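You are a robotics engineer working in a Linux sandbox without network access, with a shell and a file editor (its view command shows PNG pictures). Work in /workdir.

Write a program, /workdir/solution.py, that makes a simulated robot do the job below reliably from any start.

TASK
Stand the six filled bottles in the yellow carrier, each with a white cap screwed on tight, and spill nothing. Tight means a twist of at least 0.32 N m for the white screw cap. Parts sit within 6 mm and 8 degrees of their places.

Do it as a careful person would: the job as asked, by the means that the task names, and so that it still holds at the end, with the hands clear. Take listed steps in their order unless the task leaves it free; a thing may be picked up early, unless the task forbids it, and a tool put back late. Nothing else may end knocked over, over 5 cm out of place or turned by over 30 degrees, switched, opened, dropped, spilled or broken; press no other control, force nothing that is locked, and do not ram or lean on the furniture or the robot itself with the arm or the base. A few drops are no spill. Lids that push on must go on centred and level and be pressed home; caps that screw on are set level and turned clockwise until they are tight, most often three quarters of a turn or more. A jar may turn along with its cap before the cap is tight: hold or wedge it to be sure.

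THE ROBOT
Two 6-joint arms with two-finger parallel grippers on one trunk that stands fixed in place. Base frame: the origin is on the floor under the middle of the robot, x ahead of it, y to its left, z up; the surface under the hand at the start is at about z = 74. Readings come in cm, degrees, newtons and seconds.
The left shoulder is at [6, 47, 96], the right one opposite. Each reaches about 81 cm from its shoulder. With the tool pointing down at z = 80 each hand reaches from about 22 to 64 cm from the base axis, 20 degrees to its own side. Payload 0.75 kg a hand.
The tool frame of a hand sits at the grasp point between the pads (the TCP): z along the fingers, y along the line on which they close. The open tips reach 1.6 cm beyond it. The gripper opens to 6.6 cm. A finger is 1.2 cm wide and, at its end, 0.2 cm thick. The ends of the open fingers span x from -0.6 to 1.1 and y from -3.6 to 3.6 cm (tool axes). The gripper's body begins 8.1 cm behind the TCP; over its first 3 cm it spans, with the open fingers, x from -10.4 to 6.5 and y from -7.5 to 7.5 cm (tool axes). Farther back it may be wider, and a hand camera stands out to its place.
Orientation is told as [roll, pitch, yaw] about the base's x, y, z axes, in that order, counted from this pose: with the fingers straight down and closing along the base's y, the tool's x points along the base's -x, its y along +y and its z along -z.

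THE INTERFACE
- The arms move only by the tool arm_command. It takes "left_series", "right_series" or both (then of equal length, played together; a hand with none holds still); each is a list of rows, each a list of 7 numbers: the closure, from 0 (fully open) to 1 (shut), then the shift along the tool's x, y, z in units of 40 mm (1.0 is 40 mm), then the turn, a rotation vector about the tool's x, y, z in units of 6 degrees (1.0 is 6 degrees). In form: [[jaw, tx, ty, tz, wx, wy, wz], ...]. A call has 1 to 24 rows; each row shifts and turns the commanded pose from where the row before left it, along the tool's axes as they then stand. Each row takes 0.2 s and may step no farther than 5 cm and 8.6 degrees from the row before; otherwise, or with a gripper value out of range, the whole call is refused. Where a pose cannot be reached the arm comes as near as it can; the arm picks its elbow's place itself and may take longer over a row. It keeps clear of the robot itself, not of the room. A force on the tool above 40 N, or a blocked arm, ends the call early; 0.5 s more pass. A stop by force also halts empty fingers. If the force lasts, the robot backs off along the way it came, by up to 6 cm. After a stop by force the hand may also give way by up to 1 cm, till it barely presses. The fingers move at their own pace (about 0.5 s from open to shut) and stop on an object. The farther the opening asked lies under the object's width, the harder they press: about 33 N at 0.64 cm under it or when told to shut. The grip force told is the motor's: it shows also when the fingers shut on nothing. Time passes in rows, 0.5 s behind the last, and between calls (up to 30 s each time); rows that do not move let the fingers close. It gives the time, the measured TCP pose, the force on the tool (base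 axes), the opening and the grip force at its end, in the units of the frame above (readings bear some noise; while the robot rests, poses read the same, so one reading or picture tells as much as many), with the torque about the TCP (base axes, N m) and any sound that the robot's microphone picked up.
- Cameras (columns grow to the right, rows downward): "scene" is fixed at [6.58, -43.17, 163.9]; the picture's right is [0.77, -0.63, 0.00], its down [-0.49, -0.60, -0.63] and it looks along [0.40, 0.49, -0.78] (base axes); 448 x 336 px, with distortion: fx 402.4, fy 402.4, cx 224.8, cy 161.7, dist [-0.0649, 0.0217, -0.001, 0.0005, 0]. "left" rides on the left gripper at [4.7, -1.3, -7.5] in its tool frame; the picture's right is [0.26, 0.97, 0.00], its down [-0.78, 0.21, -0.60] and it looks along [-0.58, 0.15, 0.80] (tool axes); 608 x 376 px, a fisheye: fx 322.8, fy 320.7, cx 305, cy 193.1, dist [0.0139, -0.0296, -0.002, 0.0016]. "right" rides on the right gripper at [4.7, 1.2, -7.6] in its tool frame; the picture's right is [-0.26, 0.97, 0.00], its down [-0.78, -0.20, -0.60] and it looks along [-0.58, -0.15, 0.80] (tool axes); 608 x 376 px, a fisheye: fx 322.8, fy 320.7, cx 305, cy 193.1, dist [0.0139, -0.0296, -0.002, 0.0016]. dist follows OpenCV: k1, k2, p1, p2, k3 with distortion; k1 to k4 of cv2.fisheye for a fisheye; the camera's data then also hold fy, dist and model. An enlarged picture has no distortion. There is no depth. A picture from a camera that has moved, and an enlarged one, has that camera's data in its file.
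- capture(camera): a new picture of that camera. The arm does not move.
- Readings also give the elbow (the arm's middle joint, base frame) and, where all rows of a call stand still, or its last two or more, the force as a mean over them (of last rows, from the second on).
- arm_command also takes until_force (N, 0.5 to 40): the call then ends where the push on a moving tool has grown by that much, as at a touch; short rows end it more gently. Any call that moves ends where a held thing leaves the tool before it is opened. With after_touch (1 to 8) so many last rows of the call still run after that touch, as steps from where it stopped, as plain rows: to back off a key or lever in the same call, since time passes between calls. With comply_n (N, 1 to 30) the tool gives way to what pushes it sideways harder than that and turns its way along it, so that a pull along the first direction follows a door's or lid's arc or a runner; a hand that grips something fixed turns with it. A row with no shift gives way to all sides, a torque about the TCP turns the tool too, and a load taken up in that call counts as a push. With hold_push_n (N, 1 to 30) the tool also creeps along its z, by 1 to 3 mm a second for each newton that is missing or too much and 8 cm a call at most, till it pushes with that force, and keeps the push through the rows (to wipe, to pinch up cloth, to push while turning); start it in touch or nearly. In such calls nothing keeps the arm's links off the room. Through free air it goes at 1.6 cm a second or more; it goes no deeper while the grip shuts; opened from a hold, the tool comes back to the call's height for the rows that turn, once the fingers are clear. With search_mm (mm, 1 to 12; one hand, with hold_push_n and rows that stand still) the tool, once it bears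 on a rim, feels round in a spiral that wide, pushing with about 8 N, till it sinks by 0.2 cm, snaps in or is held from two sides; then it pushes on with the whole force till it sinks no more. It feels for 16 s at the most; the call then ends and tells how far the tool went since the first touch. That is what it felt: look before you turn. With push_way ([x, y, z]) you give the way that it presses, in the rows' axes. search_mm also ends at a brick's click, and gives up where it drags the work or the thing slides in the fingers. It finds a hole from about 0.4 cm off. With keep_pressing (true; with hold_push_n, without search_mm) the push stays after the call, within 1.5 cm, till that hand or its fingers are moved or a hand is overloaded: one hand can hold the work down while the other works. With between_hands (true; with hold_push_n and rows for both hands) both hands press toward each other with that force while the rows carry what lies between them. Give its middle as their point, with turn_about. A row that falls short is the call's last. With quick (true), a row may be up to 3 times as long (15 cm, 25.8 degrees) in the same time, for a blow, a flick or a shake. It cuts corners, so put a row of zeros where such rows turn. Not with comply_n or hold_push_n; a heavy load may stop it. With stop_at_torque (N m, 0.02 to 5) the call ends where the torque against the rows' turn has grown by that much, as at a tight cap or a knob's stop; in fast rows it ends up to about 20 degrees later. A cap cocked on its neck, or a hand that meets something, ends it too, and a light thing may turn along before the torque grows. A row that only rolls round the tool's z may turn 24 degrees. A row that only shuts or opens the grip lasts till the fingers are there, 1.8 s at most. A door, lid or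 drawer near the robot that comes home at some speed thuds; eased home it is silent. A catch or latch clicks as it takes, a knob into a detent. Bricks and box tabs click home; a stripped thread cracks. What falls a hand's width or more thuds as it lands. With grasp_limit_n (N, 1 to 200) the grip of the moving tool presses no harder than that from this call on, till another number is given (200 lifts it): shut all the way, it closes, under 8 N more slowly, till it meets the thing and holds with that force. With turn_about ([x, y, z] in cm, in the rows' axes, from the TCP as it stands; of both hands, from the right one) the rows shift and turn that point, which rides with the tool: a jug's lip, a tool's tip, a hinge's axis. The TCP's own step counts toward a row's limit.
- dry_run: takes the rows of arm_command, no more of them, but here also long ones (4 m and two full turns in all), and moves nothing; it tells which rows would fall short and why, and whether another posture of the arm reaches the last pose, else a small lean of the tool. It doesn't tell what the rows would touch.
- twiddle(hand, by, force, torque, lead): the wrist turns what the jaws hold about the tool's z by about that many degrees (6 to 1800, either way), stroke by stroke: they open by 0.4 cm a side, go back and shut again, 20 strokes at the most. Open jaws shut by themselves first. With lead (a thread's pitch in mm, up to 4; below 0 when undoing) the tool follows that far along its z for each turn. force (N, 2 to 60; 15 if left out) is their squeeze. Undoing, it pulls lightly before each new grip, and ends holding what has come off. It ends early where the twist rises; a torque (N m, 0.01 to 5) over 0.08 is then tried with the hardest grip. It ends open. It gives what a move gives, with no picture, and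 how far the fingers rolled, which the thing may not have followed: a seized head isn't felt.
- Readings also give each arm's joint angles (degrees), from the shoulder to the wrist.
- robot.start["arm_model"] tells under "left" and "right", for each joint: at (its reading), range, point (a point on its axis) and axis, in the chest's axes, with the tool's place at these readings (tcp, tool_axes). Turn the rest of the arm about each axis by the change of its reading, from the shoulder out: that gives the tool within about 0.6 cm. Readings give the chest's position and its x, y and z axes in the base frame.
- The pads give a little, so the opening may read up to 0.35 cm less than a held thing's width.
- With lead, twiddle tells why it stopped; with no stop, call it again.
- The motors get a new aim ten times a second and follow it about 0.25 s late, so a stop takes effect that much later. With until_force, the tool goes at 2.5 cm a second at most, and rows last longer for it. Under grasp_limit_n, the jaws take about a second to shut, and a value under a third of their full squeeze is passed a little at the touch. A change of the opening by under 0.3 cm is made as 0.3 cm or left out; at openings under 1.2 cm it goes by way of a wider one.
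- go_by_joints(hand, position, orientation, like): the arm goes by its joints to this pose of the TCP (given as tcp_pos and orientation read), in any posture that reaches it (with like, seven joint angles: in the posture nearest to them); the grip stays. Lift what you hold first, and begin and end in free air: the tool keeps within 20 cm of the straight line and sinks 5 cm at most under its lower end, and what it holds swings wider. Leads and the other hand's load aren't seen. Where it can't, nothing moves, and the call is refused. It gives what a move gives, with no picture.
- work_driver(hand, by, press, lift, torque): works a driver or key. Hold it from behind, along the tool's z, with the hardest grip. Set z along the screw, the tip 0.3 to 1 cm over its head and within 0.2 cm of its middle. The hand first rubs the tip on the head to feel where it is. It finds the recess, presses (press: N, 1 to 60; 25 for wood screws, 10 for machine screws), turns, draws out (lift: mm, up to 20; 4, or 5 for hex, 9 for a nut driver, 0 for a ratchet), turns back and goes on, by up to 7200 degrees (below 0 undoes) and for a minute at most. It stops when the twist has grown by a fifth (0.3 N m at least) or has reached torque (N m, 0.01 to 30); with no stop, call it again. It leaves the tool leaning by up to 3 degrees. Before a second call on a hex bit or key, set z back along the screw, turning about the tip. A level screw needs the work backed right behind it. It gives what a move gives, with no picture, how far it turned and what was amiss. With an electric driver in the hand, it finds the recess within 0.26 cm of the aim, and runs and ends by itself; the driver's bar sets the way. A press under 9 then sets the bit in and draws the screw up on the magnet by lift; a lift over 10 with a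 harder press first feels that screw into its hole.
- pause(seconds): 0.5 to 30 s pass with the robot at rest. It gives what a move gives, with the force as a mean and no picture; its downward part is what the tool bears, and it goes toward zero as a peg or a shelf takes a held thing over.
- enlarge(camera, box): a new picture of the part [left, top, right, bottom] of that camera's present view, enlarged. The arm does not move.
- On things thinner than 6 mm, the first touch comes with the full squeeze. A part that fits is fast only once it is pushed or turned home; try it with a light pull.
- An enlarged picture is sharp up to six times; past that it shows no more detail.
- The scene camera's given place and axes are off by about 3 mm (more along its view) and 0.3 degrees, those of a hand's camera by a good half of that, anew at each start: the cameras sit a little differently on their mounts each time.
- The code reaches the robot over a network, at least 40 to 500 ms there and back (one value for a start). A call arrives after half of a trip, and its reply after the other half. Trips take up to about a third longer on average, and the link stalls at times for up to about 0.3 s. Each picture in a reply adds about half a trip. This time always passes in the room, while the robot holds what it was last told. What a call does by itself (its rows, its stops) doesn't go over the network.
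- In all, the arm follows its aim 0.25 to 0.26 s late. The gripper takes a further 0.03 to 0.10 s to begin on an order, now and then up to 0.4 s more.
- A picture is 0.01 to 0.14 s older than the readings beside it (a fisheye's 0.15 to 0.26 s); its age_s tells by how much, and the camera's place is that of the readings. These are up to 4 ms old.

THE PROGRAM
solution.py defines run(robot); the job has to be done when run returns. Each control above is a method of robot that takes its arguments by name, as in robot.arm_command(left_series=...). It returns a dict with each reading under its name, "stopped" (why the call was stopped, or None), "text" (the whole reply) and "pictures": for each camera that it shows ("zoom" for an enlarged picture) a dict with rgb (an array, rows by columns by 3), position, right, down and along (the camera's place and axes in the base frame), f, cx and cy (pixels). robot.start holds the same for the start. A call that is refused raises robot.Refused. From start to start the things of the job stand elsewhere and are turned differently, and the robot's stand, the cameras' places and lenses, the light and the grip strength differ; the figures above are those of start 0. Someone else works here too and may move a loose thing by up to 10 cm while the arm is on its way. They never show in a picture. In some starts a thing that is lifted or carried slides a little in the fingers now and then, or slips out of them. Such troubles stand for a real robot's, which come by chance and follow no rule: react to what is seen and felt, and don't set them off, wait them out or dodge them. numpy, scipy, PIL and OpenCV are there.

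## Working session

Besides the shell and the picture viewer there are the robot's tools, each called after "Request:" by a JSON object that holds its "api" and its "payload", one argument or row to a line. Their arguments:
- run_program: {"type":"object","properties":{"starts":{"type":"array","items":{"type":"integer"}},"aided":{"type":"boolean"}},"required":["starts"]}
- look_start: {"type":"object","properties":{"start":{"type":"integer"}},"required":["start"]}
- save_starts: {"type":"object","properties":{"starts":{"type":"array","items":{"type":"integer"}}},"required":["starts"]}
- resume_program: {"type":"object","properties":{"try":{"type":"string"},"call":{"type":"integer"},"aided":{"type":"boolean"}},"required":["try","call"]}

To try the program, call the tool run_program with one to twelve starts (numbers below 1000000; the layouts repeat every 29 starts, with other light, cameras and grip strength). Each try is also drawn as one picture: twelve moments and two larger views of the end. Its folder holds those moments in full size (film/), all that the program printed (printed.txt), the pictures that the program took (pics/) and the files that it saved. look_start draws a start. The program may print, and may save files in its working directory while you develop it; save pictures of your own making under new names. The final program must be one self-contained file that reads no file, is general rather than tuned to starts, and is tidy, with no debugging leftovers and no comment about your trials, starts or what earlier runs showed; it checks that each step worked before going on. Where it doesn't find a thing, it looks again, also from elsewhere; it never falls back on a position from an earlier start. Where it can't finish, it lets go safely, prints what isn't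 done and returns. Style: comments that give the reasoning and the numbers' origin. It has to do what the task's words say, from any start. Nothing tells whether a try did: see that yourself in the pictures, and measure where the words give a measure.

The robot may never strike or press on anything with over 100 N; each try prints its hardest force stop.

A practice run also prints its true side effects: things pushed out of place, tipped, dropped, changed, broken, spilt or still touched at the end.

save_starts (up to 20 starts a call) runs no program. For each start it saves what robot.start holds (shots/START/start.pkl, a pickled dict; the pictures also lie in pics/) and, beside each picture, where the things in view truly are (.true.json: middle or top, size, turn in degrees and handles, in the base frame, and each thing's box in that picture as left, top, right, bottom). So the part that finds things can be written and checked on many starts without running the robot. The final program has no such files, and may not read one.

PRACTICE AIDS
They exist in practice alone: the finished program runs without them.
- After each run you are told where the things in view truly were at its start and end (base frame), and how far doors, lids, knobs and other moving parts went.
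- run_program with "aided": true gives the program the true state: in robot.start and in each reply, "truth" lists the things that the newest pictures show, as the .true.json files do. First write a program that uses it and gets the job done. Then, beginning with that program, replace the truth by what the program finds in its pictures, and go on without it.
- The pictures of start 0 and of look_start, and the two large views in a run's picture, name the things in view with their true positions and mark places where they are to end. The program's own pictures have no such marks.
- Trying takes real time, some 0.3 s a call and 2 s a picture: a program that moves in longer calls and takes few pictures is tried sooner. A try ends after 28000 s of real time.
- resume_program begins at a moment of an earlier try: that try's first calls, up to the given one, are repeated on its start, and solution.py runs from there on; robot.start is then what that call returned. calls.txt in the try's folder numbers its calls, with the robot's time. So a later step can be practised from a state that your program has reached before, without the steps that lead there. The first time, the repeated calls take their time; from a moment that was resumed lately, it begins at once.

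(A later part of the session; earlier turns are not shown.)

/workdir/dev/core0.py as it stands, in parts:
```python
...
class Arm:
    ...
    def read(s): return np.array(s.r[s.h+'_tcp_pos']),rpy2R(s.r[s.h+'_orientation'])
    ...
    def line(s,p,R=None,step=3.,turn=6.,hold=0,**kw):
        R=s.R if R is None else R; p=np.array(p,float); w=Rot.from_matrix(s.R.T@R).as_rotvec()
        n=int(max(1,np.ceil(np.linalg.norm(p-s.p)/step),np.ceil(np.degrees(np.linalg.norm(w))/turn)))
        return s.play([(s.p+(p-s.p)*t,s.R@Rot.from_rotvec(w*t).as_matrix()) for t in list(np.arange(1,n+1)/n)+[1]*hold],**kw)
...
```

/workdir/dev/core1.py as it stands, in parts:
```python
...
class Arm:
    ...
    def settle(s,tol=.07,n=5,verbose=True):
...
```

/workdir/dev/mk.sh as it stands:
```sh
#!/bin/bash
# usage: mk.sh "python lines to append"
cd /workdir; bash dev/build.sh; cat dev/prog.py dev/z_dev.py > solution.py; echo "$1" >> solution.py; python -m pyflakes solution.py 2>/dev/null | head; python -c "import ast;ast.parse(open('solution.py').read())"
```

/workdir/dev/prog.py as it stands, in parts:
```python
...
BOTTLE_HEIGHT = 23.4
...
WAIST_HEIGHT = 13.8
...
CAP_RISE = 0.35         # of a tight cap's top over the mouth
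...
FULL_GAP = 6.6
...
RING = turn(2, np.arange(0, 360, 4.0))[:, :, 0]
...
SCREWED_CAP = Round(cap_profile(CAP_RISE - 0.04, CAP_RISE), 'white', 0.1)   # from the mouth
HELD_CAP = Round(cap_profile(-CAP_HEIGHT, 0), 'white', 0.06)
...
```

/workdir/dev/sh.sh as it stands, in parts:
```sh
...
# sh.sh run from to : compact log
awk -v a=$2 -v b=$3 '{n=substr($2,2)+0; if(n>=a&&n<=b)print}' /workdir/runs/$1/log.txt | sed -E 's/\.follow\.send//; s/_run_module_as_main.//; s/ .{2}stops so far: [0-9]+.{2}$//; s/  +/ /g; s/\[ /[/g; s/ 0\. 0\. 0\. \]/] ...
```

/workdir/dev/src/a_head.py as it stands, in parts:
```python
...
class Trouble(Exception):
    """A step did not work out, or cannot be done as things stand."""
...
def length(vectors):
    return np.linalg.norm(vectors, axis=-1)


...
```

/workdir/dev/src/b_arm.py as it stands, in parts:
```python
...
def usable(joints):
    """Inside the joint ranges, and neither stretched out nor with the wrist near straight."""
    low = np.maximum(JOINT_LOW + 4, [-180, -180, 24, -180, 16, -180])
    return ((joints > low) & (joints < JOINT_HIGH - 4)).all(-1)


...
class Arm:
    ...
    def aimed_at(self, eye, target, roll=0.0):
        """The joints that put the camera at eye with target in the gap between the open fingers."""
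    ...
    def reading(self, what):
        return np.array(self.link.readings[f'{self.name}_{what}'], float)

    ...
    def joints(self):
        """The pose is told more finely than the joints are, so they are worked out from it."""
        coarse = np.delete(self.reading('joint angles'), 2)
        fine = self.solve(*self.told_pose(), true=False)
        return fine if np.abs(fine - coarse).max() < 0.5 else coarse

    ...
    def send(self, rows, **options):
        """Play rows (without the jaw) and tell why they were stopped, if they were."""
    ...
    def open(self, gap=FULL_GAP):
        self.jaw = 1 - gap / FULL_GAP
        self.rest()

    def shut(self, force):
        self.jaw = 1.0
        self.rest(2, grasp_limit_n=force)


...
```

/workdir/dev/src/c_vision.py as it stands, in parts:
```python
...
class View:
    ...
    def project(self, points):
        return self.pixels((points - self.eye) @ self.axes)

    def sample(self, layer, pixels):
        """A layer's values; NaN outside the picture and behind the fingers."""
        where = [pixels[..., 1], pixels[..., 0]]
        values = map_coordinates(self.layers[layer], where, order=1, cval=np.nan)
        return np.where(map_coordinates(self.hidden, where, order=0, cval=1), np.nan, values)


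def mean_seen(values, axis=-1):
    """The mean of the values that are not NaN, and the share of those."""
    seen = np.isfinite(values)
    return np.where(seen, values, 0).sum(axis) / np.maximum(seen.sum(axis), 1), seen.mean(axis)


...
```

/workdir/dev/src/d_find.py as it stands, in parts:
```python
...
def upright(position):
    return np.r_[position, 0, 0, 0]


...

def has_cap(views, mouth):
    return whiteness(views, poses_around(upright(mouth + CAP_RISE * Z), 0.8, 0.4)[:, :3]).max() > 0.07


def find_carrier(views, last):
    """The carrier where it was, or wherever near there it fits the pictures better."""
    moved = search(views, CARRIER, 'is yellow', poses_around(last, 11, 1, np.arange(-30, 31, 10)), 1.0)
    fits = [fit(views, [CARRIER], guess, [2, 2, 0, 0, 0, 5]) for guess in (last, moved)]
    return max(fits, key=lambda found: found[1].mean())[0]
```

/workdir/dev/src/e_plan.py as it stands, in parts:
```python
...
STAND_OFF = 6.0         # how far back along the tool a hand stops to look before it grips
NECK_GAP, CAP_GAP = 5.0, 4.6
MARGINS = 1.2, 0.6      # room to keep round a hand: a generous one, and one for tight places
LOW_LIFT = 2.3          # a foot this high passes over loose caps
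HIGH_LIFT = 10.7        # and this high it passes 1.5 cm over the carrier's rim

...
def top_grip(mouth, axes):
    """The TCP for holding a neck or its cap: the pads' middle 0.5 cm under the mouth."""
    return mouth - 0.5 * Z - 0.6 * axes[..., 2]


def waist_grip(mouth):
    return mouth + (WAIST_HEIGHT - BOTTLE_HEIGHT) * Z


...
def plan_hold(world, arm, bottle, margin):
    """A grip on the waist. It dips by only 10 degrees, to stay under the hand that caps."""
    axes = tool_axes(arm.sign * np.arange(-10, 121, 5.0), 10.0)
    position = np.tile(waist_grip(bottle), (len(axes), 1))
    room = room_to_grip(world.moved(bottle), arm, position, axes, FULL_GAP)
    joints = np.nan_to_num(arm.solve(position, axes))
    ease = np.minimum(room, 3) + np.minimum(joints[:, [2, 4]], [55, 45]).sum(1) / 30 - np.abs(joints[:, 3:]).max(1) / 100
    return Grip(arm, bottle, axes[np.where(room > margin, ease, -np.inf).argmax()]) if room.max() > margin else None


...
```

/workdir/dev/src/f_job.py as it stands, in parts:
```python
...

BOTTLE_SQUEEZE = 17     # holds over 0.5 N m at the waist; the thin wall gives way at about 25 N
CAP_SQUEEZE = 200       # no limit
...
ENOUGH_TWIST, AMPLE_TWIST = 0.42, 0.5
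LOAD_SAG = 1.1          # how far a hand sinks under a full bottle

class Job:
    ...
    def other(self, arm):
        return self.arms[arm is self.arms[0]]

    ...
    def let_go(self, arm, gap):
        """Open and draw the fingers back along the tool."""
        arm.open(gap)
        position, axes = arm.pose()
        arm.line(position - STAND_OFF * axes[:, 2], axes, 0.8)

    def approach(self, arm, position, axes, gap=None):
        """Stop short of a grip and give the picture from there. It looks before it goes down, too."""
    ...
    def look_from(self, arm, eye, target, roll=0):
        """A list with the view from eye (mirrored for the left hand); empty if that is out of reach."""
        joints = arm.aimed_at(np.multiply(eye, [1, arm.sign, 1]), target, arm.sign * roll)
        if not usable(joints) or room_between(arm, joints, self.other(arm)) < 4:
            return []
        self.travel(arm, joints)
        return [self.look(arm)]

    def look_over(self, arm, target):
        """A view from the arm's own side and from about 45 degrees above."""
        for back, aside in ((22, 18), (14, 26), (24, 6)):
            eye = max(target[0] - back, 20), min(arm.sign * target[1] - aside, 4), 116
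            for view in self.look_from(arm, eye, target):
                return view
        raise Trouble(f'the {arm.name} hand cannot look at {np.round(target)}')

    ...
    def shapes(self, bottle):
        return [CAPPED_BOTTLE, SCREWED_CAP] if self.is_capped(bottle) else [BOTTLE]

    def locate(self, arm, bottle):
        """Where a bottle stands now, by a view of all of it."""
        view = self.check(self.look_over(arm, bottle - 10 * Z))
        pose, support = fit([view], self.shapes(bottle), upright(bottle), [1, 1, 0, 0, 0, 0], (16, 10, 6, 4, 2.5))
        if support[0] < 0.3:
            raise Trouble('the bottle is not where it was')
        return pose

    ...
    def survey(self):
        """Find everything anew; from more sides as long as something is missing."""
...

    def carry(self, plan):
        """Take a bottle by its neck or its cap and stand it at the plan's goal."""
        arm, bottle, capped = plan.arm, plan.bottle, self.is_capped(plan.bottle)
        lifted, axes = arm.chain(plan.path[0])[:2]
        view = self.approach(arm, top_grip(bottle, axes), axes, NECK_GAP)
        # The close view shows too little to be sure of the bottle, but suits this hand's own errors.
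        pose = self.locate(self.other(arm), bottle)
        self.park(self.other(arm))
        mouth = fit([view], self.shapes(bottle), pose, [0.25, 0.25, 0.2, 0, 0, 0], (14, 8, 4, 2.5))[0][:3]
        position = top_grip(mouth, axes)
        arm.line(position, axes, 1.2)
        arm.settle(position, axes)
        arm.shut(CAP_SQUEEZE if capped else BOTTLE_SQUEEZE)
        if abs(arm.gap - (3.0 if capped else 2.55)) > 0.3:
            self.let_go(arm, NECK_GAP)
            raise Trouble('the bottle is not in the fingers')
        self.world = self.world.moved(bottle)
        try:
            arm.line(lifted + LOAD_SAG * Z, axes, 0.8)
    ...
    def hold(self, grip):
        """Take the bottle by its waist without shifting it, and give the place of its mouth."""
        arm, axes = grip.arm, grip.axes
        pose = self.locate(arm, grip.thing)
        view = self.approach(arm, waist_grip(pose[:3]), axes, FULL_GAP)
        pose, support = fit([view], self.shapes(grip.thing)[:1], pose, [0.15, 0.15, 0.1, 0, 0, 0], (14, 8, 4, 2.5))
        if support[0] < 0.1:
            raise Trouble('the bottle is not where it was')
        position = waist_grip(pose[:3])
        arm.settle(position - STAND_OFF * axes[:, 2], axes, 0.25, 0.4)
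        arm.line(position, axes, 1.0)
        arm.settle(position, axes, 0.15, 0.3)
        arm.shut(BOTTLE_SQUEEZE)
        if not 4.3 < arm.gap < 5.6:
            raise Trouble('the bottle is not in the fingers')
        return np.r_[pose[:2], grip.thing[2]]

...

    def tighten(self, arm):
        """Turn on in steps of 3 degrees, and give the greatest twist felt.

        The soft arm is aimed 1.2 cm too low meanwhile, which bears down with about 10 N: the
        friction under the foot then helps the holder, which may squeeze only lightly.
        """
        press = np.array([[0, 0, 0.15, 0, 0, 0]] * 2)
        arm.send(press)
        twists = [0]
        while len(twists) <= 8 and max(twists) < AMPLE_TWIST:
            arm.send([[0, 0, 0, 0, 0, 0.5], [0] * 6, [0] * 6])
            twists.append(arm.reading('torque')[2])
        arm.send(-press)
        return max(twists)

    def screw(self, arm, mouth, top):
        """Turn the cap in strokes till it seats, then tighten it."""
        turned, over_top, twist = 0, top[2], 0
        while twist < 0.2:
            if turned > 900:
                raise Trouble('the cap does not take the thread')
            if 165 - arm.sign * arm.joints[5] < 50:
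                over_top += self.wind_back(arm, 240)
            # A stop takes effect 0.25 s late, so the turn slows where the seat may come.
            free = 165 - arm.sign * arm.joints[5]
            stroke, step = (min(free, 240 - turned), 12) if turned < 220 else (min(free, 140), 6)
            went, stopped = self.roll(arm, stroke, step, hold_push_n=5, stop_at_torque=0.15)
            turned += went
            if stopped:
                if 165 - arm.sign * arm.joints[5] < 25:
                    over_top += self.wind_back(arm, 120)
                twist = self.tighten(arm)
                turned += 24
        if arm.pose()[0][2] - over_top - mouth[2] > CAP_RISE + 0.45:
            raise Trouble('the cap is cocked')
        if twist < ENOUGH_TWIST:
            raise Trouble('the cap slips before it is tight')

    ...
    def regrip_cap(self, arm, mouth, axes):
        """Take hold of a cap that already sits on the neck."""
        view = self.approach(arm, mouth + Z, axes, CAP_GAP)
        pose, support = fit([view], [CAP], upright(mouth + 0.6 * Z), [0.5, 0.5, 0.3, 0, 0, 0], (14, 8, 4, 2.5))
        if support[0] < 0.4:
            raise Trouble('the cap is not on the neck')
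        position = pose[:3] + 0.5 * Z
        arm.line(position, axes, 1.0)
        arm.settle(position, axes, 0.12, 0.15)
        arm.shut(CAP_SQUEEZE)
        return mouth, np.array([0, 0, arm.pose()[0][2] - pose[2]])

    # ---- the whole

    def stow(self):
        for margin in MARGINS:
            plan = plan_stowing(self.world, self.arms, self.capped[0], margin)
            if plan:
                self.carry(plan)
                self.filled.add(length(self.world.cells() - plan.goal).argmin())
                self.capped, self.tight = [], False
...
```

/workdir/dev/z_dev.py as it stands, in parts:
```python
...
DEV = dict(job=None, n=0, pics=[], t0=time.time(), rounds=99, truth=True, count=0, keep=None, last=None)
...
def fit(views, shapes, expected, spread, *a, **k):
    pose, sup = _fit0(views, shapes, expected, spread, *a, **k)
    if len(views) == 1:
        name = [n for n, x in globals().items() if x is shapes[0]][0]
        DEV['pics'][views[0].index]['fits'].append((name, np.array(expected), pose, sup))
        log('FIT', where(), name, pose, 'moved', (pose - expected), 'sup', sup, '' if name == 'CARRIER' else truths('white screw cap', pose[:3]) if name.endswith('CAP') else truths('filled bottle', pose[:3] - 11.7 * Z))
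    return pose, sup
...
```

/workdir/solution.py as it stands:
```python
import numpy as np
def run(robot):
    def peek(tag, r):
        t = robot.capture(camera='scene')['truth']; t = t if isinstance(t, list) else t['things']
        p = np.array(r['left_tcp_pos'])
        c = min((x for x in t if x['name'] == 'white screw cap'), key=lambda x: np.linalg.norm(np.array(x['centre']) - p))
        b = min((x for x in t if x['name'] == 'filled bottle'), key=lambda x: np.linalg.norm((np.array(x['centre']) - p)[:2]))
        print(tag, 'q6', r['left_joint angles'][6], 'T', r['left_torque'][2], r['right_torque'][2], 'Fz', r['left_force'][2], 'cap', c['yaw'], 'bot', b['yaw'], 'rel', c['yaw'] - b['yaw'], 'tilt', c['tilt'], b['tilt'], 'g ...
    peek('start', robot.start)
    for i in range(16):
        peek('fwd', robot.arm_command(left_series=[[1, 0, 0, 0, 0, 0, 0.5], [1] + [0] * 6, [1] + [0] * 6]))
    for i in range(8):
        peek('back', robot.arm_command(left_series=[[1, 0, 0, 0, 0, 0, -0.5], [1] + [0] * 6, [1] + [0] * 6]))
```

```bash
cd /workdir; grep -hE "STOCK|carry.shut|FIT.*carry " runs/016_start7/log.txt | sed -E 's/  +/ /g; s/_run_module_as_main.//' | cut -c1-330 | head -9; for s in 0 1 6; do grep -hE "regrip_cap CAP" runs/016_start$s/log.txt | sed -E 's/  +/ /g' | cut -c1-200 | head -1; done; grep -hE "FIT.*(carry |locate|hold )" runs/016_start*/log.txt | sed -E 's/.*FIT [^ ]*\.([a-z_]+) ([A-Z_]+) .*sup \[([0-9. ]+)\].*/\1 \2 \3/' | sort | awk '{k=$1" "$2; a[k]=a[k]" "$3} END{for(k in a)print k,a[k]}'; grep -hE "STOCK" runs/016_start*/log.txt | awk '{print $4}' | sort | uniq -c
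```

```text
 156.5 #72 STOCK True [44.34 -4.19 75. 0. 0. 0.09] bottles [[49.3, 13.3, 98.4], [45.5, -21.2, 98.4], [42.6, 22.0, 98.4], [36.0, -24.6, 98.4], [53.0, 26.4, 98.4], [46.4, -31.2, 98.4]] capped 0 filled [] caps [[33.4, -12.7, 76.4], [35.7, 22.7, 76.4], [26.5, -25.1, 76.4], [27.8, -19.1, 76.4], [28.3, 15.3, 76.4], [53.6, -20.2, 76.4]
 186.2 #81 FIT carry BOTTLE [42.62 22.03 98.57 0. 0. 0. ] moved [-0.07 -0.02 0.17 0. 0. 0. ] sup [0.42] bottle [42.6 22.01 86.7 ] top 98.4 tilt 0 yaw 95.0
 349.4 #181 STOCK False [44.34 -4.19 75. 0. 0. 0.04] bottles [[36.0, -24.6, 98.4], [42.2, 18.8, 98.4], [53.0, 26.4, 98.4], [49.3, 13.4, 98.4], [45.4, -21.2, 98.4], [46.3, -31.2, 98.4]] capped 1 filled [] caps [[26.4, -25.1, 76.4], [27.8, -19.1, 76.4], [35.7, 22.7, 76.4], [33.4, -12.7, 76.4]]
 474.4 #231 STOCK True [44.35 -4.19 75. 0. 0. 0.1 ] bottles [[49.3, 13.3, 98.4], [45.5, -21.2, 98.4], [42.2, 18.8, 98.4], [36.1, -24.6, 98.4], [46.4, -31.2, 98.4], [53.0, 26.4, 98.4]] capped 1 filled [] caps [[33.4, -12.7, 76.4], [35.7, 22.7, 76.4], [26.5, -25.1, 76.4], [27.8, -19.1, 76.4], [53.6, -20.2, 76.4]]
 583.0 #294 STOCK False [44.34 -4.18 75. 0. 0. 0.02] bottles [[36.0, -24.6, 98.4], [42.4, 19.0, 98.4], [53.0, 26.5, 98.4], [45.4, -21.2, 98.4], [49.3, 13.3, 98.4], [46.3, -31.2, 98.4]] capped 1 filled [] caps [[33.4, -12.7, 76.4], [26.4, -25.1, 76.4], [27.8, -19.1, 76.4], [35.7, 22.7, 76.4]]
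 709.3 #345 STOCK False [44.35 -4.19 75. 0. 0. 0.08] bottles [[49.3, 13.3, 98.4], [45.5, -21.2, 98.4], [36.1, -24.6, 98.4], [42.4, 19.0, 98.4], [53.0, 26.4, 98.4], [46.4, -31.2, 98.4]] capped 2 filled [] caps [[33.4, -12.7, 76.4], [35.7, 22.7, 76.4], [26.5, -25.1, 76.4], [27.8, -19.1, 76.4], [53.6, -20.2, 76.4]]
 735.3 #354 FIT carry CAPPED_BOTTLE [49.36 13.32 98.6 0. 0. 0. ] moved [-0.02 0.03 0.2 0. 0. 0. ] sup [0.48] bottle [49.31 13.32 86.7 ] top 98.4 tilt 0 yaw -90.0
 779.7 #384 STOCK False [44.35 -4.18 75. 0. 0. -0.03] bottles [[36.0, -24.6, 98.4], [42.4, 18.9, 98.4], [53.0, 26.5, 98.4], [49.3, 13.4, 98.4], [45.4, -21.2, 98.4], [46.3, -31.2, 98.4]] capped 1 filled [] caps [[27.8, -19.1, 76.4], [26.4, -25.1, 76.4], [35.7, 22.7, 76.4], [33.4, -12.7, 76.4]]
 905.8 #435 STOCK False [44.36 -4.18 75. 0. 0. 0.06] bottles [[49.3, 13.4, 98.4], [45.5, -21.2, 98.4], [36.1, -24.6, 98.4], [42.4, 19.0, 98.4], [53.0, 26.4, 98.4], [46.4, -31.2, 98.4]] capped 2 filled [] caps [[33.4, -12.7, 76.4], [35.7, 22.7, 76.4], [26.5, -25.1, 76.4], [27.8, -19.1, 76.4], [53.6, -20.2, 76.4]]
 892.9 #498 FIT cap_bottle.regrip_cap CAP [ 44.05 -16.09 98.96 0. 0. 0. ] moved [ 0.43 -0.09 -0.04 0. 0. 0. ] sup [0.28] ew cap [ 43.71 -15.94 98. ] top 98.7 tilt 0 yaw 36.0
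 367.4 #211 FIT cap_bottle.regrip_cap CAP [44.91 15.04 98.99 0. 0. 0. ] moved [-0.06 -0.08 -0.01 0. 0. 0. ] sup [0.36] ew cap [45.15 15.12 98. ] top 98.7 tilt 0 yaw -68.0
 527.8 #228 FIT cap_bottle.regrip_cap CAP [36.01 12.56 98.99 0. 0. 0. ] moved [ 0.37 0.08 -0.01 0. 0. 0. ] sup [0.77] ew cap [35.79 12.78 98. ] top 98.7 tilt 0 yaw -131.0
locate CAPPED_BOTTLE  0.35 0.41 0.41 0.45 0.49 0.64 0.68 0.71 0.74 0.74 0.75 0.76 0.77 0.77 0.78 0.79 0.79 0.8 0.8 0.81 0.81 0.82
182.7 #86  FIT
536.4 #301  FIT
177.7 #81  FIT
locate BOTTLE  0.58 0.6 0.6 0.62 0.63 0.64 0.65 0.65 0.66 0.67 0.7 0.75 0.77 0.78
1319.4 #620  FIT
201.1 #84  FIT
hold BOTTLE  0.32 0.4 0.45 0.48 0.51 0.58 0.61 0.67
carry CAPPED_BOTTLE  0.5 0.51 0.67 0.77 0.81
186.2 #81  FIT
hold CAPPED_BOTTLE  0.29 0.34 0.36 0.38 0.39 0.4 0.4 0.43 0.44 0.46 0.55 0.71
1124.8 #532  FIT
930.8 #444  FIT
845.7 #468  FIT
735.3 #354  FIT
349.8 #188  FIT
     24 False
     27 True
```

```bash
cd /workdir; awk '/>> aim_at_cell/&&!d{p=1} p{print} /TRUTH carried/&&p{d=1;p=0}' runs/016_start10/log.txt | sed -E 's/\.follow\.send//; s/  +/ /g; s/\[ /[/g; s/ 0\. 0\. 0\. \]/]/g; s/ Tz.*//' | cut -c1-190
```

```text
 371.7 #177 >> aim_at_cell [45.9 16.5 98.4] [58.2 -1.4 98.9]
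 374.5 #178 glide r 10 p [41.74 -14.8 109.68] z [0.22 0.19 -0.96] q [41.5 13.4 66.9 0.7 83.1 -9.7] F [-0.8 -0.3 -0.3]
 375.8 #180 LOOK 32 aim_at_cell.look_over.look_from right
 375.8 #180 FIT carry.lower_into_cell.aim_at_cell CARRIER [54.48 -8.74 75. 0. 0. 0.04] moved [-0.13 -0.04 0. 0. 0. -0.3 ] sup [0.73] 
 375.8 #180 FIT carry.lower_into_cell.aim_at_cell CAPPED_BOTTLE [58.16 -1.71 108.3 0.73 -0.36 0. ] moved [0.2 -0.21 -0.19 0.73 -0.36 0. ] sup [0.67] bottle [58.47 -1.48 96.6 ] top 108.4 tilt
 375.8 #180 AIM (array([57.93, -1.22, 99.09]), array([57.78, -1.52, 108.49]))
 377.2 #181 line l 1 p [57.31 -1.39 108.35] z [0.74 -0.44 -0.51] q [47.5 40.5 42.6 -21.6 39. 24. ] F [2.8 -4. -4.9]
 378.2 #182 line l 1 p [57.32 -1.42 108.02] z [0.74 -0.44 -0.51] q [47.6 40.4 43.6 -22.8 38.2 24.7] F [5.6 -6.8 -4.3]
 379.2 #183 line l 1 p [57.43 -1.26 108.06] z [0.74 -0.44 -0.51] q [47.4 40.4 43.4 -22.1 38.5 24. ] F [2.9 -2.1 -7.3]
 380.3 #184 line l 1 p [57.5 -1.22 108.55] z [0.75 -0.44 -0.5 ] q [47.4 40.4 42.8 -22.6 38.8 24.7] F [4.6 -4.9 -5.5]
 382.2 #185 line l 6 p [57.54 -1.48 104.56] z [0.74 -0.44 -0.51] q [47.5 40.5 50.2 -26.4 32.1 29.5] F [7.6 -8.7 -5.6]
 384.0 #186 line l 5 p [57.25 -1.42 101.23] z [0.74 -0.44 -0.51] q [47.6 40.4 56.4 -30.6 26.8 34.4] F [6.1 -6.8 -6.4]
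 385.4 #187 line l 3 p [57.52 -0.89 99.42] z [0.74 -0.44 -0.5 ] q [47.1 40.5 60.2 -34.9 22.9 39.3] F [5.1 -5.1 -6.1]
 387.2 #188 line l 5 p [57.43 -0.96 98.88] z [0.75 -0.45 -0.49] q [47.2 40.4 62. -39.4 20.8 44.3] F [0.2 0.2 -4.2]
 388.3 #189 open.rest.send l 1 p [57.46 -1.05 98.97] z [0.75 -0.45 -0.48] q [47.2 40.4 62. -39.7 20.3 44.4] F [0.5 -1.7 0.4]
 390.7 #190 line l 8 p [53.08 1.74 103.2 ] z [0.76 -0.46 -0.46] q [48.9 27.2 77.7 -50.1 18.8 55.7] F [2.8 -3.9 -0.2]
 395.7 #191 glide l 21 p [29.74 40.95 122.65] z [0.32 -0.09 -0.94] q [14.2 -26. 84.4 0.5 100.4 14.2] F [2. -1. 0.9]
 395.7 #192 TRUTH carried bottle [58.67 -1.68 87.2 ] top 98.9 tilt 0 yaw -17.0 | ew cap [58.67 -1.68 98.5 ] top 99.2 tilt 0 yaw 130.0
```

```bash
cd /workdir; python - <<'E'
F='dev/src/f_job.py'
s=open(F).read()
def cut(a,b,new):
    global s
    i=s.index(a); j=s.index(b,i) if b else len(s); s=s[:i]+new+s[j:]
def sub(a,b):
    global s
    assert a in s,a; s=s.replace(a,b,1)
cut("BOTTLE_SQUEEZE =","LOAD_SAG =","""BOTTLE_SQUEEZE = 19     # holds about 0.5 N m at the waist; the thin wall gives way at about 25 N
CAP_SQUEEZE = 200       # no limit
# The task asks for 0.32 N m. The twist is read to about 0.03, so twice that is added at the least.
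ENOUGH_TWIST, AMPLE_TWIST = 0.38, 0.44
""")
cut("        view = self.approach(arm, top_grip(bottle, axes), axes, NECK_GAP)\n        # The close","        arm.line(position, axes, 1.2)","        position = top_grip(self.sight(arm, bottle, axes), axes)\n")
sub("    def carry(self, plan):",'''    def sight(self, arm, bottle, axes):
        """Stop short of a bottle's top and find its mouth as this hand's own errors place it."""
        pose = upright(bottle)
        for confirmed in (False, True):
            view = self.approach(arm, top_grip(pose[:3], axes), axes, NECK_GAP)
            seen, support = fit([view], self.shapes(bottle), pose, [0.25, 0.25, 0.2, 0, 0, 0], (14, 8, 4, 2.5))
            if confirmed or (support[0] > 0.4 and length(seen - pose) < 0.8):
                return seen[:3]
            pose = self.locate(arm, bottle)     # the close view shows too little to settle a doubt

    def carry(self, plan):''')
cut("    def tighten(self, arm):","    def screw(",'''    def tighten(self, arm):
        """Turn on in steps of 3 degrees, and give the greatest twist felt.

        Friction makes the turning hand read too much and the holding one too little: the mean is used.
        """
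        twists = [0]
        while len(twists) <= 16 and max(twists) < AMPLE_TWIST:
            arm.send([[0, 0, 0, 0, 0, 0.5], [0] * 6, [0] * 6])
            twists.append((arm.reading('torque')[2] - self.other(arm).reading('torque')[2]) / 2)
        return max(twists)

''')
sub("if 165 - arm.sign * arm.joints[5] < 25:","if 165 - arm.sign * arm.joints[5] < 45:")
sub("turned += 24","turned += 48")
cut("        view = self.approach(arm, mouth + Z, axes, CAP_GAP)","    # ---- the whole",'''        top = mouth + (CAP_RISE + 0.1) * Z
        view = self.approach(arm, top, axes, CAP_GAP)
        pose, support = fit([view], [HELD_CAP], upright(top), [0.2, 0.2, 0, 0, 0, 0], (14, 8, 4, 2.5))
        position = (pose[:3] if support[0] > 0.4 else top) + 0.4 * Z
        arm.line(position, axes, 1.0)
        arm.settle(position, axes, 0.12, 0.15)
        arm.shut(CAP_SQUEEZE)
        if abs(arm.gap - 3.0) > 0.3:
            self.let_go(arm, CAP_GAP)
            raise Trouble('the cap is not on the neck')
        return mouth, np.array([0, 0, arm.pose()[0][2] - top[2]])

''')
sub("self.approach(arm, waist_grip(pose[:3]), axes, FULL_GAP)","self.approach(arm, waist_grip(pose[:3], axes), axes, FULL_GAP)")
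sub("position = waist_grip(pose[:3])","position = waist_grip(pose[:3], axes)")
sub("""        for back, aside in ((22, 18), (14, 26), (24, 6)):
            eye = max(target[0] - back, 20), min(arm.sign * target[1] - aside, 4), 116
""","""        for height, (back, aside) in product((116, 124), ((22, 18), (14, 26), (24, 6), (12, 12))):
            eye = max(target[0] - back, 20), min(arm.sign * target[1] - aside, 4), height
""")
open(F,'w').write(s)
F='dev/src/e_plan.py'
s=open(F).read()
sub("""def waist_grip(mouth):
    return mouth + (WAIST_HEIGHT - BOTTLE_HEIGHT) * Z
""","""def waist_grip(mouth, axes):
    return mouth + (WAIST_HEIGHT - BOTTLE_HEIGHT) * Z - PAD_MIDDLE * axes[..., 2]
""")
sub("return mouth - 0.5 * Z - 0.6 * axes[..., 2]","return mouth - 0.5 * Z - PAD_MIDDLE * axes[..., 2]")
sub("NECK_GAP, CAP_GAP = 5.0, 4.6\n","NECK_GAP, CAP_GAP = 5.0, 4.6\nPAD_MIDDLE = 0.6        # beyond the TCP\n")
sub("position = np.tile(waist_grip(bottle), (len(axes), 1))","position = waist_grip(bottle, axes)")
sub("HIGH_LIFT = 10.7        # and this high it passes 1.5 cm over the carrier's rim","HIGH_LIFT = 11.2        # and this high it passes 2 cm over the carrier's rim")
open(F,'w').write(s)
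F='dev/src/d_find.py'
s=open(F).read()
cut("def has_cap(","def find_carrier",'''def has_cap(views, mouth):
    """Whether two pictures show a cap's top over this mouth, and few show a bare blue neck."""
    pose, support = fit(views, [SCREWED_CAP], upright(mouth), [0.4, 0.4, 0.15, 0, 0, 0], (6, 4, 2.5))
    bare = mean_seen(np.concatenate([view.sample('is blue', view.project(pose[:3] + 0.5 * RING)) for view in views]))[0]
    return np.sort(support)[-2] > 0.5 and bare < 0.4


''')
open(F,'w').write(s)
E
cat >> dev/z_dev.py <<'E'
_step1 = Job.step
def _step2(self):
    _step1(self)
    if DEV.get('survey') and DEV['survey'](self): self.survey()
Job.step = _step2
E
bash dev/mk.sh "DEV['survey']=lambda j: len(j.filled) in (2,4,6)"; python - <<'E'
import sys; sys.path.insert(0,'dev')
from t7 import *
for arm in arms[:1]:
    arm.jaw=0
    for z in (88,):
      for x in range(28,68,8):
        o=''
        for y in range(-44,45,6):
            t=np.array([x,y,z]); k='.'
            for n,(height,(back,aside)) in enumerate(product((116, 124), ((22, 18), (14, 26), (24, 6), (12, 12)))):
                eye = max(t[0] - back, 20), min(arm.sign * t[1] - aside, 4), height
                if usable(arm.aimed_at(np.multiply(eye,[1,arm.sign,1]),t)): k=str(n); break
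            o+=k+' '
        print(arm.name,x,o)
E
```

```text
right 28 0 0 0 0 0 0 0 0 0 0 0 1 . . . 
right 36 0 0 0 0 0 0 0 0 0 0 0 1 . . . 
right 44 0 0 0 0 0 0 0 0 0 0 0 1 . . . 
right 52 0 0 0 0 0 0 0 0 0 0 1 . . . . 
right 60 0 0 0 0 0 0 0 0 0 . . . . . . 
```

```bash
cd /workdir; python - <<'E'
import sys; sys.path.insert(0,'dev')
from t7 import *
arm=arms[0]; arm.jaw=0
for t in ((58,21,86),(44,30,88)):
    for eye in ((36,4,116),(30,4,116),(24,4,116),(36,-4,116)):
        print(t,eye,*[arm.aimed_at(np.array(eye,float),np.array(t,float),r)[1:].round() for r in (0,60,120)])
E
```

```text
(58, 21, 86) (36, 4, 116) [nan nan nan nan nan] [nan nan nan nan nan] [ 23.  71.  17.  29. 102.]
(58, 21, 86) (30, 4, 116) [nan nan nan nan nan] [29. 48.  6. 63. 62.] [ 16.  84. -19.  19. 141.]
(58, 21, 86) (24, 4, 116) [nan nan nan nan nan] [19. 65. -6. 53. 76.] [  11.   91.  -60.   23. -176.]
(58, 21, 86) (36, -4, 116) [nan nan nan nan nan] [28. 50. 25. 70. 31.] [13. 87. 55. 31. 55.]
(44, 30, 88) (36, 4, 116) [nan nan nan nan nan] [nan nan nan nan nan] [37. 48. 51. 60. 58.]
(44, 30, 88) (30, 4, 116) [nan nan nan nan nan] [nan nan nan nan nan] [22. 73. 50. 37. 61.]
(44, 30, 88) (24, 4, 116) [nan nan nan nan nan] [27. 52. 18. 63. 43.] [13. 88. 40. 19. 75.]
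(44, 30, 88) (36, -4, 116) [nan nan nan nan nan] [45. 20. 38. 93. 13.] [24. 72. 66. 60. 35.]
```

```bash
cd /workdir; python - <<'E'
F='dev/src/f_job.py'
s=open(F).read()
a="""        for height, (back, aside) in product((116, 124), ((22, 18), (14, 26), (24, 6), (12, 12))):
            eye = max(target[0] - back, 20), min(arm.sign * target[1] - aside, 4), height
            for view in self.look_from(arm, eye, target):
"""
b="""        for roll, (back, aside) in product((0, 60, 120), ((22, 18), (14, 26), (24, 6))):
            eye = max(target[0] - back, 20), min(arm.sign * target[1] - aside, 4), 116
            for view in self.look_from(arm, eye, target, roll):
"""
assert a in s; open(F,'w').write(s.replace(a,b))
E
bash dev/mk.sh "DEV['survey']=lambda j: len(j.filled) in (2,4,6)"
```

```text
(no output)
```

Request:
{"api": "run_program", "payload": {
  "starts": [0,1,4,6,7,10],
  "aided": true
}}

```text
start 0: the program ran to its end; ended at 1473 s after 846 calls; force stops 0; side effects: none; picture: runs/018_start0/film.png
truly, at the start (base frame, cm): filled bottle middle [54.6, 18.5, 86.7], turned -90.0 degrees; filled bottle middle [54.1, 38.6, 85.7], turned -49.0 degrees; filled bottle middle [45.3, 17.9, 86.7], turned 104.0 degrees; filled bottle middle [50.4, -15.6, 86.7], turned -166.0 degrees; filled bottle middle [56.2, -25.5, 86.7], turned -45.0 degrees; filled bottle middle [37.8, -16.2, 86.7], turned 70.0 degrees; white screw cap middle [29.5, 1.1, 75.7], turned 98.0 degrees; white screw cap middle [37.4, 13.5, 75.7], turned -100.0 degrees; white screw cap middle [36.5, 5.4, 75.7], turned 70.0 degrees; white screw cap middle [31.3, 5.8, 75.7], turned -88.0 degrees; white screw cap middle [38.1, -23.6, 75.7], turned -163.0 degrees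; white screw cap middle [32.5, -4.3, 75.7], turned -128.0 degrees; grey work board middle [44.1, 1.0, 74.5], turned -90.0 degrees; bottle carrier middle [49.6, 1.0, 79.6], turned -90.0 degrees; blue water sample middle [44.7, -34.5, 75.4], turned -178.0 degrees; brown sample box left front ear middle [35.9, -43.2, 74.1], turned to -0.0 degrees (shut 90.0, open 0.0)
truly, at the end (base frame, cm): filled bottle middle [45.7, 0.8, 87.2], turned -113.0 degrees; filled bottle middle [45.7, 8.2, 87.2], turned -82.0 degrees; filled bottle middle [53.3, 8.0, 87.2], turned 100.0 degrees; filled bottle middle [53.5, -6.3, 87.2], turned -170.0 degrees; filled bottle middle [46.1, -6.3, 87.2], turned -20.0 degrees; filled bottle middle [53.3, 0.8, 87.2], turned 71.0 degrees; white screw cap middle [45.7, 0.8, 98.5], turned -93.0 degrees; white screw cap middle [45.7, 8.2, 98.5], turned 39.0 degrees; white screw cap middle [53.3, 8.0, 98.5], turned 173.0 degrees; white screw cap middle [53.5, -6.3, 98.5], turned 32.0 degrees; white screw cap middle [46.1, -6.3, 98.5], turned -36.0 degrees; white screw cap middle [53.3, 0.8, 98.5], turned -80.0 degrees
truly, parts that move: brown sample box left front ear turns from 90 (shut) to 0 (open) degrees: -0 at the start, -0 to -0 on the way, -0 at the end; brown sample box left side turns from 90 (shut) to 0 (open) degrees: 0 at the start, 0 to 0 on the way, 0 at the end; brown sample box left back ear turns from 90 (shut) to 0 (open) degrees: 0 at the start, 0 to 0 on the way, 0 at the end; brown sample box left lid wing turns from 90 (shut) to 0 (open) degrees: 0 at the start, 0 to 0 on the way, 0 at the end
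Looking again: no way to go on is found
filled 6 real 2382

start 1: the program ran to its end; ended at 1507 s after 937 calls; force stops 0; side effects: none; picture: runs/018_start1/film.png
truly, at the start (base frame, cm): filled bottle middle [61.9, 15.5, 86.7], turned -132.0 degrees; filled bottle middle [57.6, 33.5, 85.7], turned 105.0 degrees; filled bottle middle [49.6, 16.0, 86.7], turned -90.0 degrees; filled bottle middle [59.6, -21.5, 86.7], turned -90.0 degrees; filled bottle middle [56.6, -31.0, 86.7], turned -90.0 degrees; filled bottle middle [46.2, -25.0, 86.7], turned 116.0 degrees; white screw cap middle [34.4, 12.4, 75.7], turned -165.0 degrees; white screw cap middle [43.8, 7.3, 75.7], turned -117.0 degrees; white screw cap middle [34.7, 3.3, 75.7], turned 123.0 degrees; white screw cap middle [36.3, 18.4, 75.7], turned 69.0 degrees; white screw cap middle [36.5, -3.7, 75.7], turned -91.0 degrees; white screw cap middle [43.1, -13.5, 75.7], turned -103.0 degrees; grey work board middle [49.1, -4.0, 74.5], turned -90.0 degrees; bottle carrier middle [54.6, -4.0, 79.6], turned -90.0 degrees; blue water sample middle [49.6, -39.5, 75.4], turned -178.0 degrees
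truly, at the end (base frame, cm): filled bottle middle [58.6, -11.5, 87.2], turned -136.0 degrees; filled bottle middle [51.3, 2.9, 87.2], turned 71.0 degrees; filled bottle middle [58.6, 3.1, 87.2], turned -100.0 degrees; filled bottle middle [51.3, -4.0, 87.2], turned -71.0 degrees; filled bottle middle [51.1, -10.9, 87.2], turned -72.0 degrees; filled bottle middle [58.2, -3.8, 87.2], turned 151.0 degrees; white screw cap middle [51.3, 2.9, 98.5], turned -46.0 degrees; white screw cap middle [51.1, -10.9, 98.5], turned 75.0 degrees; white screw cap middle [58.6, 3.1, 98.5], turned -80.0 degrees; white screw cap middle [58.6, -11.5, 98.5], turned 164.0 degrees; white screw cap middle [58.2, -3.8, 98.5], turned 40.0 degrees; white screw cap middle [51.3, -4.0, 98.5], turned 76.0 degrees
truly, parts that move: brown sample box left front ear turns from 90 (shut) to 0 (open) degrees: -0 at the start, -0 to -0 on the way, -0 at the end; brown sample box left side turns from 90 (shut) to 0 (open) degrees: 0 at the start, 0 to 0 on the way, 0 at the end; brown sample box left back ear turns from 90 (shut) to 0 (open) degrees: 0 at the start, 0 to 0 on the way, 0 at the end; brown sample box left lid wing turns from 90 (shut) to 0 (open) degrees: 0 at the start, 0 to 0 on the way, 0 at the end; brown sample box front wall turns from 90 (shut) to 0 (open) degrees: -0 at the start, -0 to -0 on the way, -0 at the end; brown sample box inner wall turns from 90 (shut) to 0 (open) degrees: 0 at the start, 0 to 0 on the way, 0 at the end; brown sample box wall top turns from 90 (shut) to 0 (open) degrees: -0 at the start, -0 to -0 on the way, -0 at the end
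Looking again: the cap is not where it was
Looking again: no way to go on is found
filled 6 real 2397

start 4: the program ran to its end; ended at 2311 s after 1303 calls; force stops 0; side effects: none; picture: runs/018_start4/film.png
truly, at the start (base frame, cm): filled bottle middle [59.6, 3.5, 86.7], turned -90.0 degrees; filled bottle middle [59.3, 12.5, 86.7], turned -63.0 degrees; filled bottle middle [45.3, 4.9, 86.7], turned 167.0 degrees; filled bottle middle [52.8, -32.1, 86.7], turned 15.0 degrees; filled bottle middle [56.6, -41.0, 86.7], turned -90.0 degrees; filled bottle middle [43.5, -40.5, 86.7], turned -105.0 degrees; white screw cap middle [42.7, -4.8, 75.7], turned -128.0 degrees; white screw cap middle [35.8, -3.5, 75.7], turned -19.0 degrees; white screw cap middle [36.2, 12.7, 75.7], turned -32.0 degrees; white screw cap middle [41.1, -26.8, 75.7], turned -65.0 degrees; white screw cap middle [34.5, -34.3, 75.7], turned 180.0 degrees; white screw cap middle [43.0, -33.1, 75.7], turned 16.0 degrees; bottle carrier middle [54.6, -14.0, 79.6], turned -90.0 degrees; grey work board middle [49.1, -14.0, 74.5], turned -90.0 degrees; blue water sample middle [49.6, -49.5, 75.4], turned -178.0 degrees; brown sample box left front ear middle [40.9, -58.2, 74.1], turned to -0.0 degrees (shut 90.0, open 0.0)
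truly, at the end (base frame, cm): filled bottle middle [51.4, -6.3, 87.2], turned -104.0 degrees; filled bottle middle [39.3, 3.1, 3.1], turned 178.0 degrees; filled bottle middle [58.9, -7.1, 87.2], turned 177.0 degrees; filled bottle middle [58.5, -21.2, 87.2], turned 24.0 degrees; filled bottle middle [51.4, -13.9, 87.2], turned -78.0 degrees; filled bottle middle [58.6, -14.0, 87.2], turned -77.0 degrees; white screw cap middle [51.4, -13.8, 98.5], turned 11.0 degrees; white screw cap middle [58.9, -7.1, 98.5], turned 128.0 degrees; white screw cap middle [51.4, -6.3, 98.5], turned 93.0 degrees; white screw cap middle [58.6, -14.0, 98.5], turned -10.0 degrees; white screw cap middle [58.5, -21.2, 98.5], turned 108.0 degrees
truly, parts that move: brown sample box left front ear turns from 90 (shut) to 0 (open) degrees: -0 at the start, -0 to -0 on the way, -0 at the end; brown sample box left side turns from 90 (shut) to 0 (open) degrees: 0 at the start, 0 to 0 on the way, 0 at the end; brown sample box left back ear turns from 90 (shut) to 0 (open) degrees: 0 at the start, 0 to 0 on the way, 0 at the end; brown sample box left lid wing turns from 90 (shut) to 0 (open) degrees: 0 at the start, 0 to 0 on the way, 0 at the end; brown sample box lid turns from 90 (shut) to 0 (open) degrees: -0 at the start, -0 to -0 on the way, -0 at the end
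Looking again: the right arm was stopped: stopped in row 7 (left hand): the arm was blocked (hand on the other arm); the commanded pose is now the measured one
Looking again: no way to go on is found
Looking again: no way to go on is found
Looking again: no way to go on is found
Looking again: no way to go on is found
Looking again: no way to go on is found
filled 5 real 2943

start 6: the program ran to its end; ended at 1880 s after 957 calls; force stops 0; side effects: none; picture: runs/018_start6/film.png
truly, at the start (base frame, cm): filled bottle middle [63.0, 14.9, 85.7], turned 8.0 degrees; filled bottle middle [51.6, 13.0, 86.7], turned -90.0 degrees; filled bottle middle [35.5, 12.4, 86.7], turned 151.0 degrees; filled bottle middle [50.5, -31.1, 86.7], turned -100.0 degrees; filled bottle middle [48.1, -40.6, 86.7], turned -171.0 degrees; filled bottle middle [34.8, -38.2, 86.7], turned -106.0 degrees; white screw cap middle [42.3, 0.6, 75.7], turned -64.0 degrees; white screw cap middle [30.4, -17.8, 75.7], turned 99.0 degrees; white screw cap middle [31.2, -3.4, 75.7], turned 48.0 degrees; white screw cap middle [29.8, -10.9, 75.7], turned 128.0 degrees; white screw cap middle [37.6, -24.2, 75.7], turned -7.0 degrees; white screw cap middle [38.7, -11.2, 75.7], turned 90.0 degrees; bottle carrier middle [49.6, -14.0, 79.6], turned -90.0 degrees; grey work board middle [44.1, -14.0, 74.5], turned -90.0 degrees; blue water sample middle [44.7, -49.5, 75.4], turned -178.0 degrees
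truly, at the end (base frame, cm): filled bottle middle [45.7, -20.9, 87.2], turned 10.0 degrees; filled bottle middle [53.0, -21.1, 87.2], turned -85.0 degrees; filled bottle middle [53.5, -7.1, 87.2], turned 142.0 degrees; filled bottle middle [53.2, -13.8, 87.2], turned -87.0 degrees; filled bottle middle [46.0, -14.0, 87.2], turned -136.0 degrees; filled bottle middle [46.2, -6.7, 87.2], turned -114.0 degrees; white screw cap middle [45.7, -20.9, 98.5], turned 94.0 degrees; white screw cap middle [46.2, -6.7, 98.5], turned -175.0 degrees; white screw cap middle [53.5, -7.1, 98.5], turned -139.0 degrees; white screw cap middle [46.0, -14.0, 98.5], turned -112.0 degrees; white screw cap middle [53.2, -13.8, 98.5], turned -168.0 degrees; white screw cap middle [53.0, -21.1, 98.5], turned -14.0 degrees
truly, parts that move: brown sample box left front ear turns from 90 (shut) to 0 (open) degrees: -0 at the start, -0 to -0 on the way, -0 at the end; brown sample box left side turns from 90 (shut) to 0 (open) degrees: 0 at the start, 0 to 0 on the way, 0 at the end; brown sample box left back ear turns from 90 (shut) to 0 (open) degrees: 0 at the start, 0 to 0 on the way, 0 at the end; brown sample box wall top turns from 90 (shut) to 0 (open) degrees: -0 at the start, -0 to -0 on the way, -0 at the end; brown sample box inner wall turns from 90 (shut) to 0 (open) degrees: 0 at the start, 0 to 0 on the way, 0 at the end
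Looking again: the right arm was stopped: stopped in row 10 (right hand): the arm was blocked (hand on the other arm); the commanded pose is now the measured one
Looking again: the right arm was stopped: stopped in row 7 (right hand): the arm was blocked (hand on the other arm); the commanded pose is now the measured one
Looking again: the cap is not where it was
Looking again: no way to go on is found
filled 6 real 2818

start 7: the program ran to its end; ended at 2716 s after 1386 calls; force stops 1, the hardest at 51 N; side effects: spilled 35 ml or g; six bottle is still touched; six cap is still touched; something was spilt; picture: runs/018_start7/film.png
truly, at the start (base frame, cm): filled bottle middle [49.6, 13.5, 86.7], turned -90.0 degrees; filled bottle middle [53.3, 26.6, 86.7], turned 64.0 degrees; filled bottle middle [42.9, 22.2, 86.7], turned 95.0 degrees; filled bottle middle [45.7, -21.0, 86.7], turned 140.0 degrees; filled bottle middle [46.6, -31.0, 86.7], turned -90.0 degrees; filled bottle middle [36.3, -24.4, 86.7], turned 93.0 degrees; white screw cap middle [28.6, 15.5, 75.7], turned -54.0 degrees; white screw cap middle [36.0, 22.9, 75.7], turned -106.0 degrees; white screw cap middle [28.1, -18.9, 75.7], turned -135.0 degrees; white screw cap middle [53.9, -20.0, 75.7], turned 23.0 degrees; white screw cap middle [33.7, -12.5, 75.7], turned -63.0 degrees; white screw cap middle [26.7, -24.9, 75.7], turned -126.0 degrees; bottle carrier middle [44.6, -4.0, 79.6], turned -90.0 degrees; blue water sample middle [39.6, -39.5, 75.4], turned -178.0 degrees; grey work board middle [39.1, -4.0, 74.5], turned -90.0 degrees; brown sample box left side middle [39.9, -48.2, 74.1], turned to 0.0 degrees (shut 90.0, open 0.0)
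truly, at the end (base frame, cm): filled bottle middle [25.3, -4.2, 78.3], turned -60.0 degrees; filled bottle middle [20.7, -0.7, 81.0], turned 129.0 degrees; filled bottle middle [50.1, 5.2, 87.2], turned 67.0 degrees; filled bottle middle [50.3, -9.2, 87.2], turned 142.0 degrees; filled bottle middle [42.5, -2.4, 87.2], turned -53.0 degrees; filled bottle middle [50.2, -2.2, 87.2], turned 103.0 degrees; white screw cap middle [50.1, 5.2, 98.5], turned 69.0 degrees; white screw cap middle [50.3, -9.2, 98.5], turned 10.0 degrees; white screw cap middle [38.4, -33.1, 75.7], turned 9.0 degrees; white screw cap middle [42.5, -2.4, 98.5], turned 139.0 degrees; white screw cap middle [50.2, -2.2, 98.5], turned 8.0 degrees
truly, parts that move: brown sample box left side turns from 90 (shut) to 0 (open) degrees: 0 at the start, 0 to 0 on the way, 0 at the end; brown sample box left front ear turns from 90 (shut) to 0 (open) degrees: -0 at the start, -0 to -0 on the way, -0 at the end; brown sample box left back ear turns from 90 (shut) to 0 (open) degrees: 0 at the start, 0 to 0 on the way, 0 at the end; brown sample box left lid wing turns from 90 (shut) to 0 (open) degrees: 0 at the start, 0 to 0 on the way, 0 at the end; brown sample box inner wall turns from 90 (shut) to 0 (open) degrees: 0 at the start, 0 to 0 on the way, 0 at the end; brown sample box wall top turns from 90 (shut) to 0 (open) degrees: -0 at the start, -0 to -0 on the way, -0 at the end
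Looking again: the left arm was stopped: stopped in row 10 (left hand): the arm was blocked; the commanded pose is now the measured one
Looking again: the right arm was stopped: stopped in row 4 (right hand): the force on the tool passed its limit at 51 N (the readings are from after the stop); the commanded pose is now the measured one
Looking again: the bottle is not where it was
Looking again: no way to go on is found
Looking again: no way to go on is found
Looking again: no way to go on is found
filled 4 real 15755

start 10: the program ran to its end; ended at 2389 s after 1164 calls; force stops 1, the hardest at 40 N; side effects: six cap on the floor; picture: runs/018_start10/film.png
truly, at the start (base frame, cm): filled bottle middle [59.6, 8.5, 86.7], turned -90.0 degrees; filled bottle middle [58.4, 20.4, 86.7], turned 163.0 degrees; filled bottle middle [48.6, 16.4, 86.7], turned -4.0 degrees; filled bottle middle [60.7, -24.8, 86.7], turned 92.0 degrees; filled bottle middle [59.4, -35.4, 86.7], turned -25.0 degrees; filled bottle middle [46.8, -34.7, 86.7], turned -38.0 degrees; white screw cap middle [35.2, 15.7, 75.7], turned -93.0 degrees; white screw cap middle [39.9, 13.0, 75.7], turned 85.0 degrees; white screw cap middle [53.8, -24.9, 75.7], turned 140.0 degrees; white screw cap middle [36.3, -15.2, 75.7], turned -67.0 degrees; white screw cap middle [40.7, 1.3, 75.7], turned 4.0 degrees; white screw cap middle [45.3, -26.5, 75.7], turned 84.0 degrees; grey work board middle [49.1, -9.0, 74.5], turned -90.0 degrees; bottle carrier middle [54.6, -9.0, 79.6], turned -90.0 degrees; blue water sample middle [49.6, -44.5, 75.4], turned -178.0 degrees
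truly, at the end (base frame, cm): filled bottle middle [59.7, 8.5, 86.7], turned -90.0 degrees; filled bottle middle [51.1, -2.0, 87.2], turned 112.0 degrees; filled bottle middle [58.3, -2.1, 87.2], turned -23.0 degrees; filled bottle middle [58.5, -16.1, 87.2], turned 97.0 degrees; filled bottle middle [59.4, -35.4, 86.7], turned -25.0 degrees; filled bottle middle [58.1, -8.8, 87.2], turned 3.0 degrees; white screw cap middle [51.1, -2.0, 98.5], turned 29.0 degrees; white screw cap middle [58.5, -16.1, 98.5], turned -134.0 degrees; white screw cap middle [58.3, -2.1, 98.5], turned 125.0 degrees; white screw cap middle [58.1, -8.8, 98.5], turned -127.0 degrees
truly, parts that move: brown sample box left front ear turns from 90 (shut) to 0 (open) degrees: -0 at the start, -0 to -0 on the way, -0 at the end; brown sample box left side turns from 90 (shut) to 0 (open) degrees: 0 at the start, 0 to 0 on the way, 0 at the end; brown sample box left back ear turns from 90 (shut) to 0 (open) degrees: 0 at the start, 0 to 0 on the way, 0 at the end
Looking again: no way to go on is found
Looking again: the cap is not where it was
Looking again: the cap does not go onto the neck
Looking again: the left arm was stopped: stopped in row 8 (left hand): the held thing left the tool; the commanded pose is now the measured one
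Looking again: no way to go on is found
Looking again: no way to go on is found
filled 4 real 3109
```

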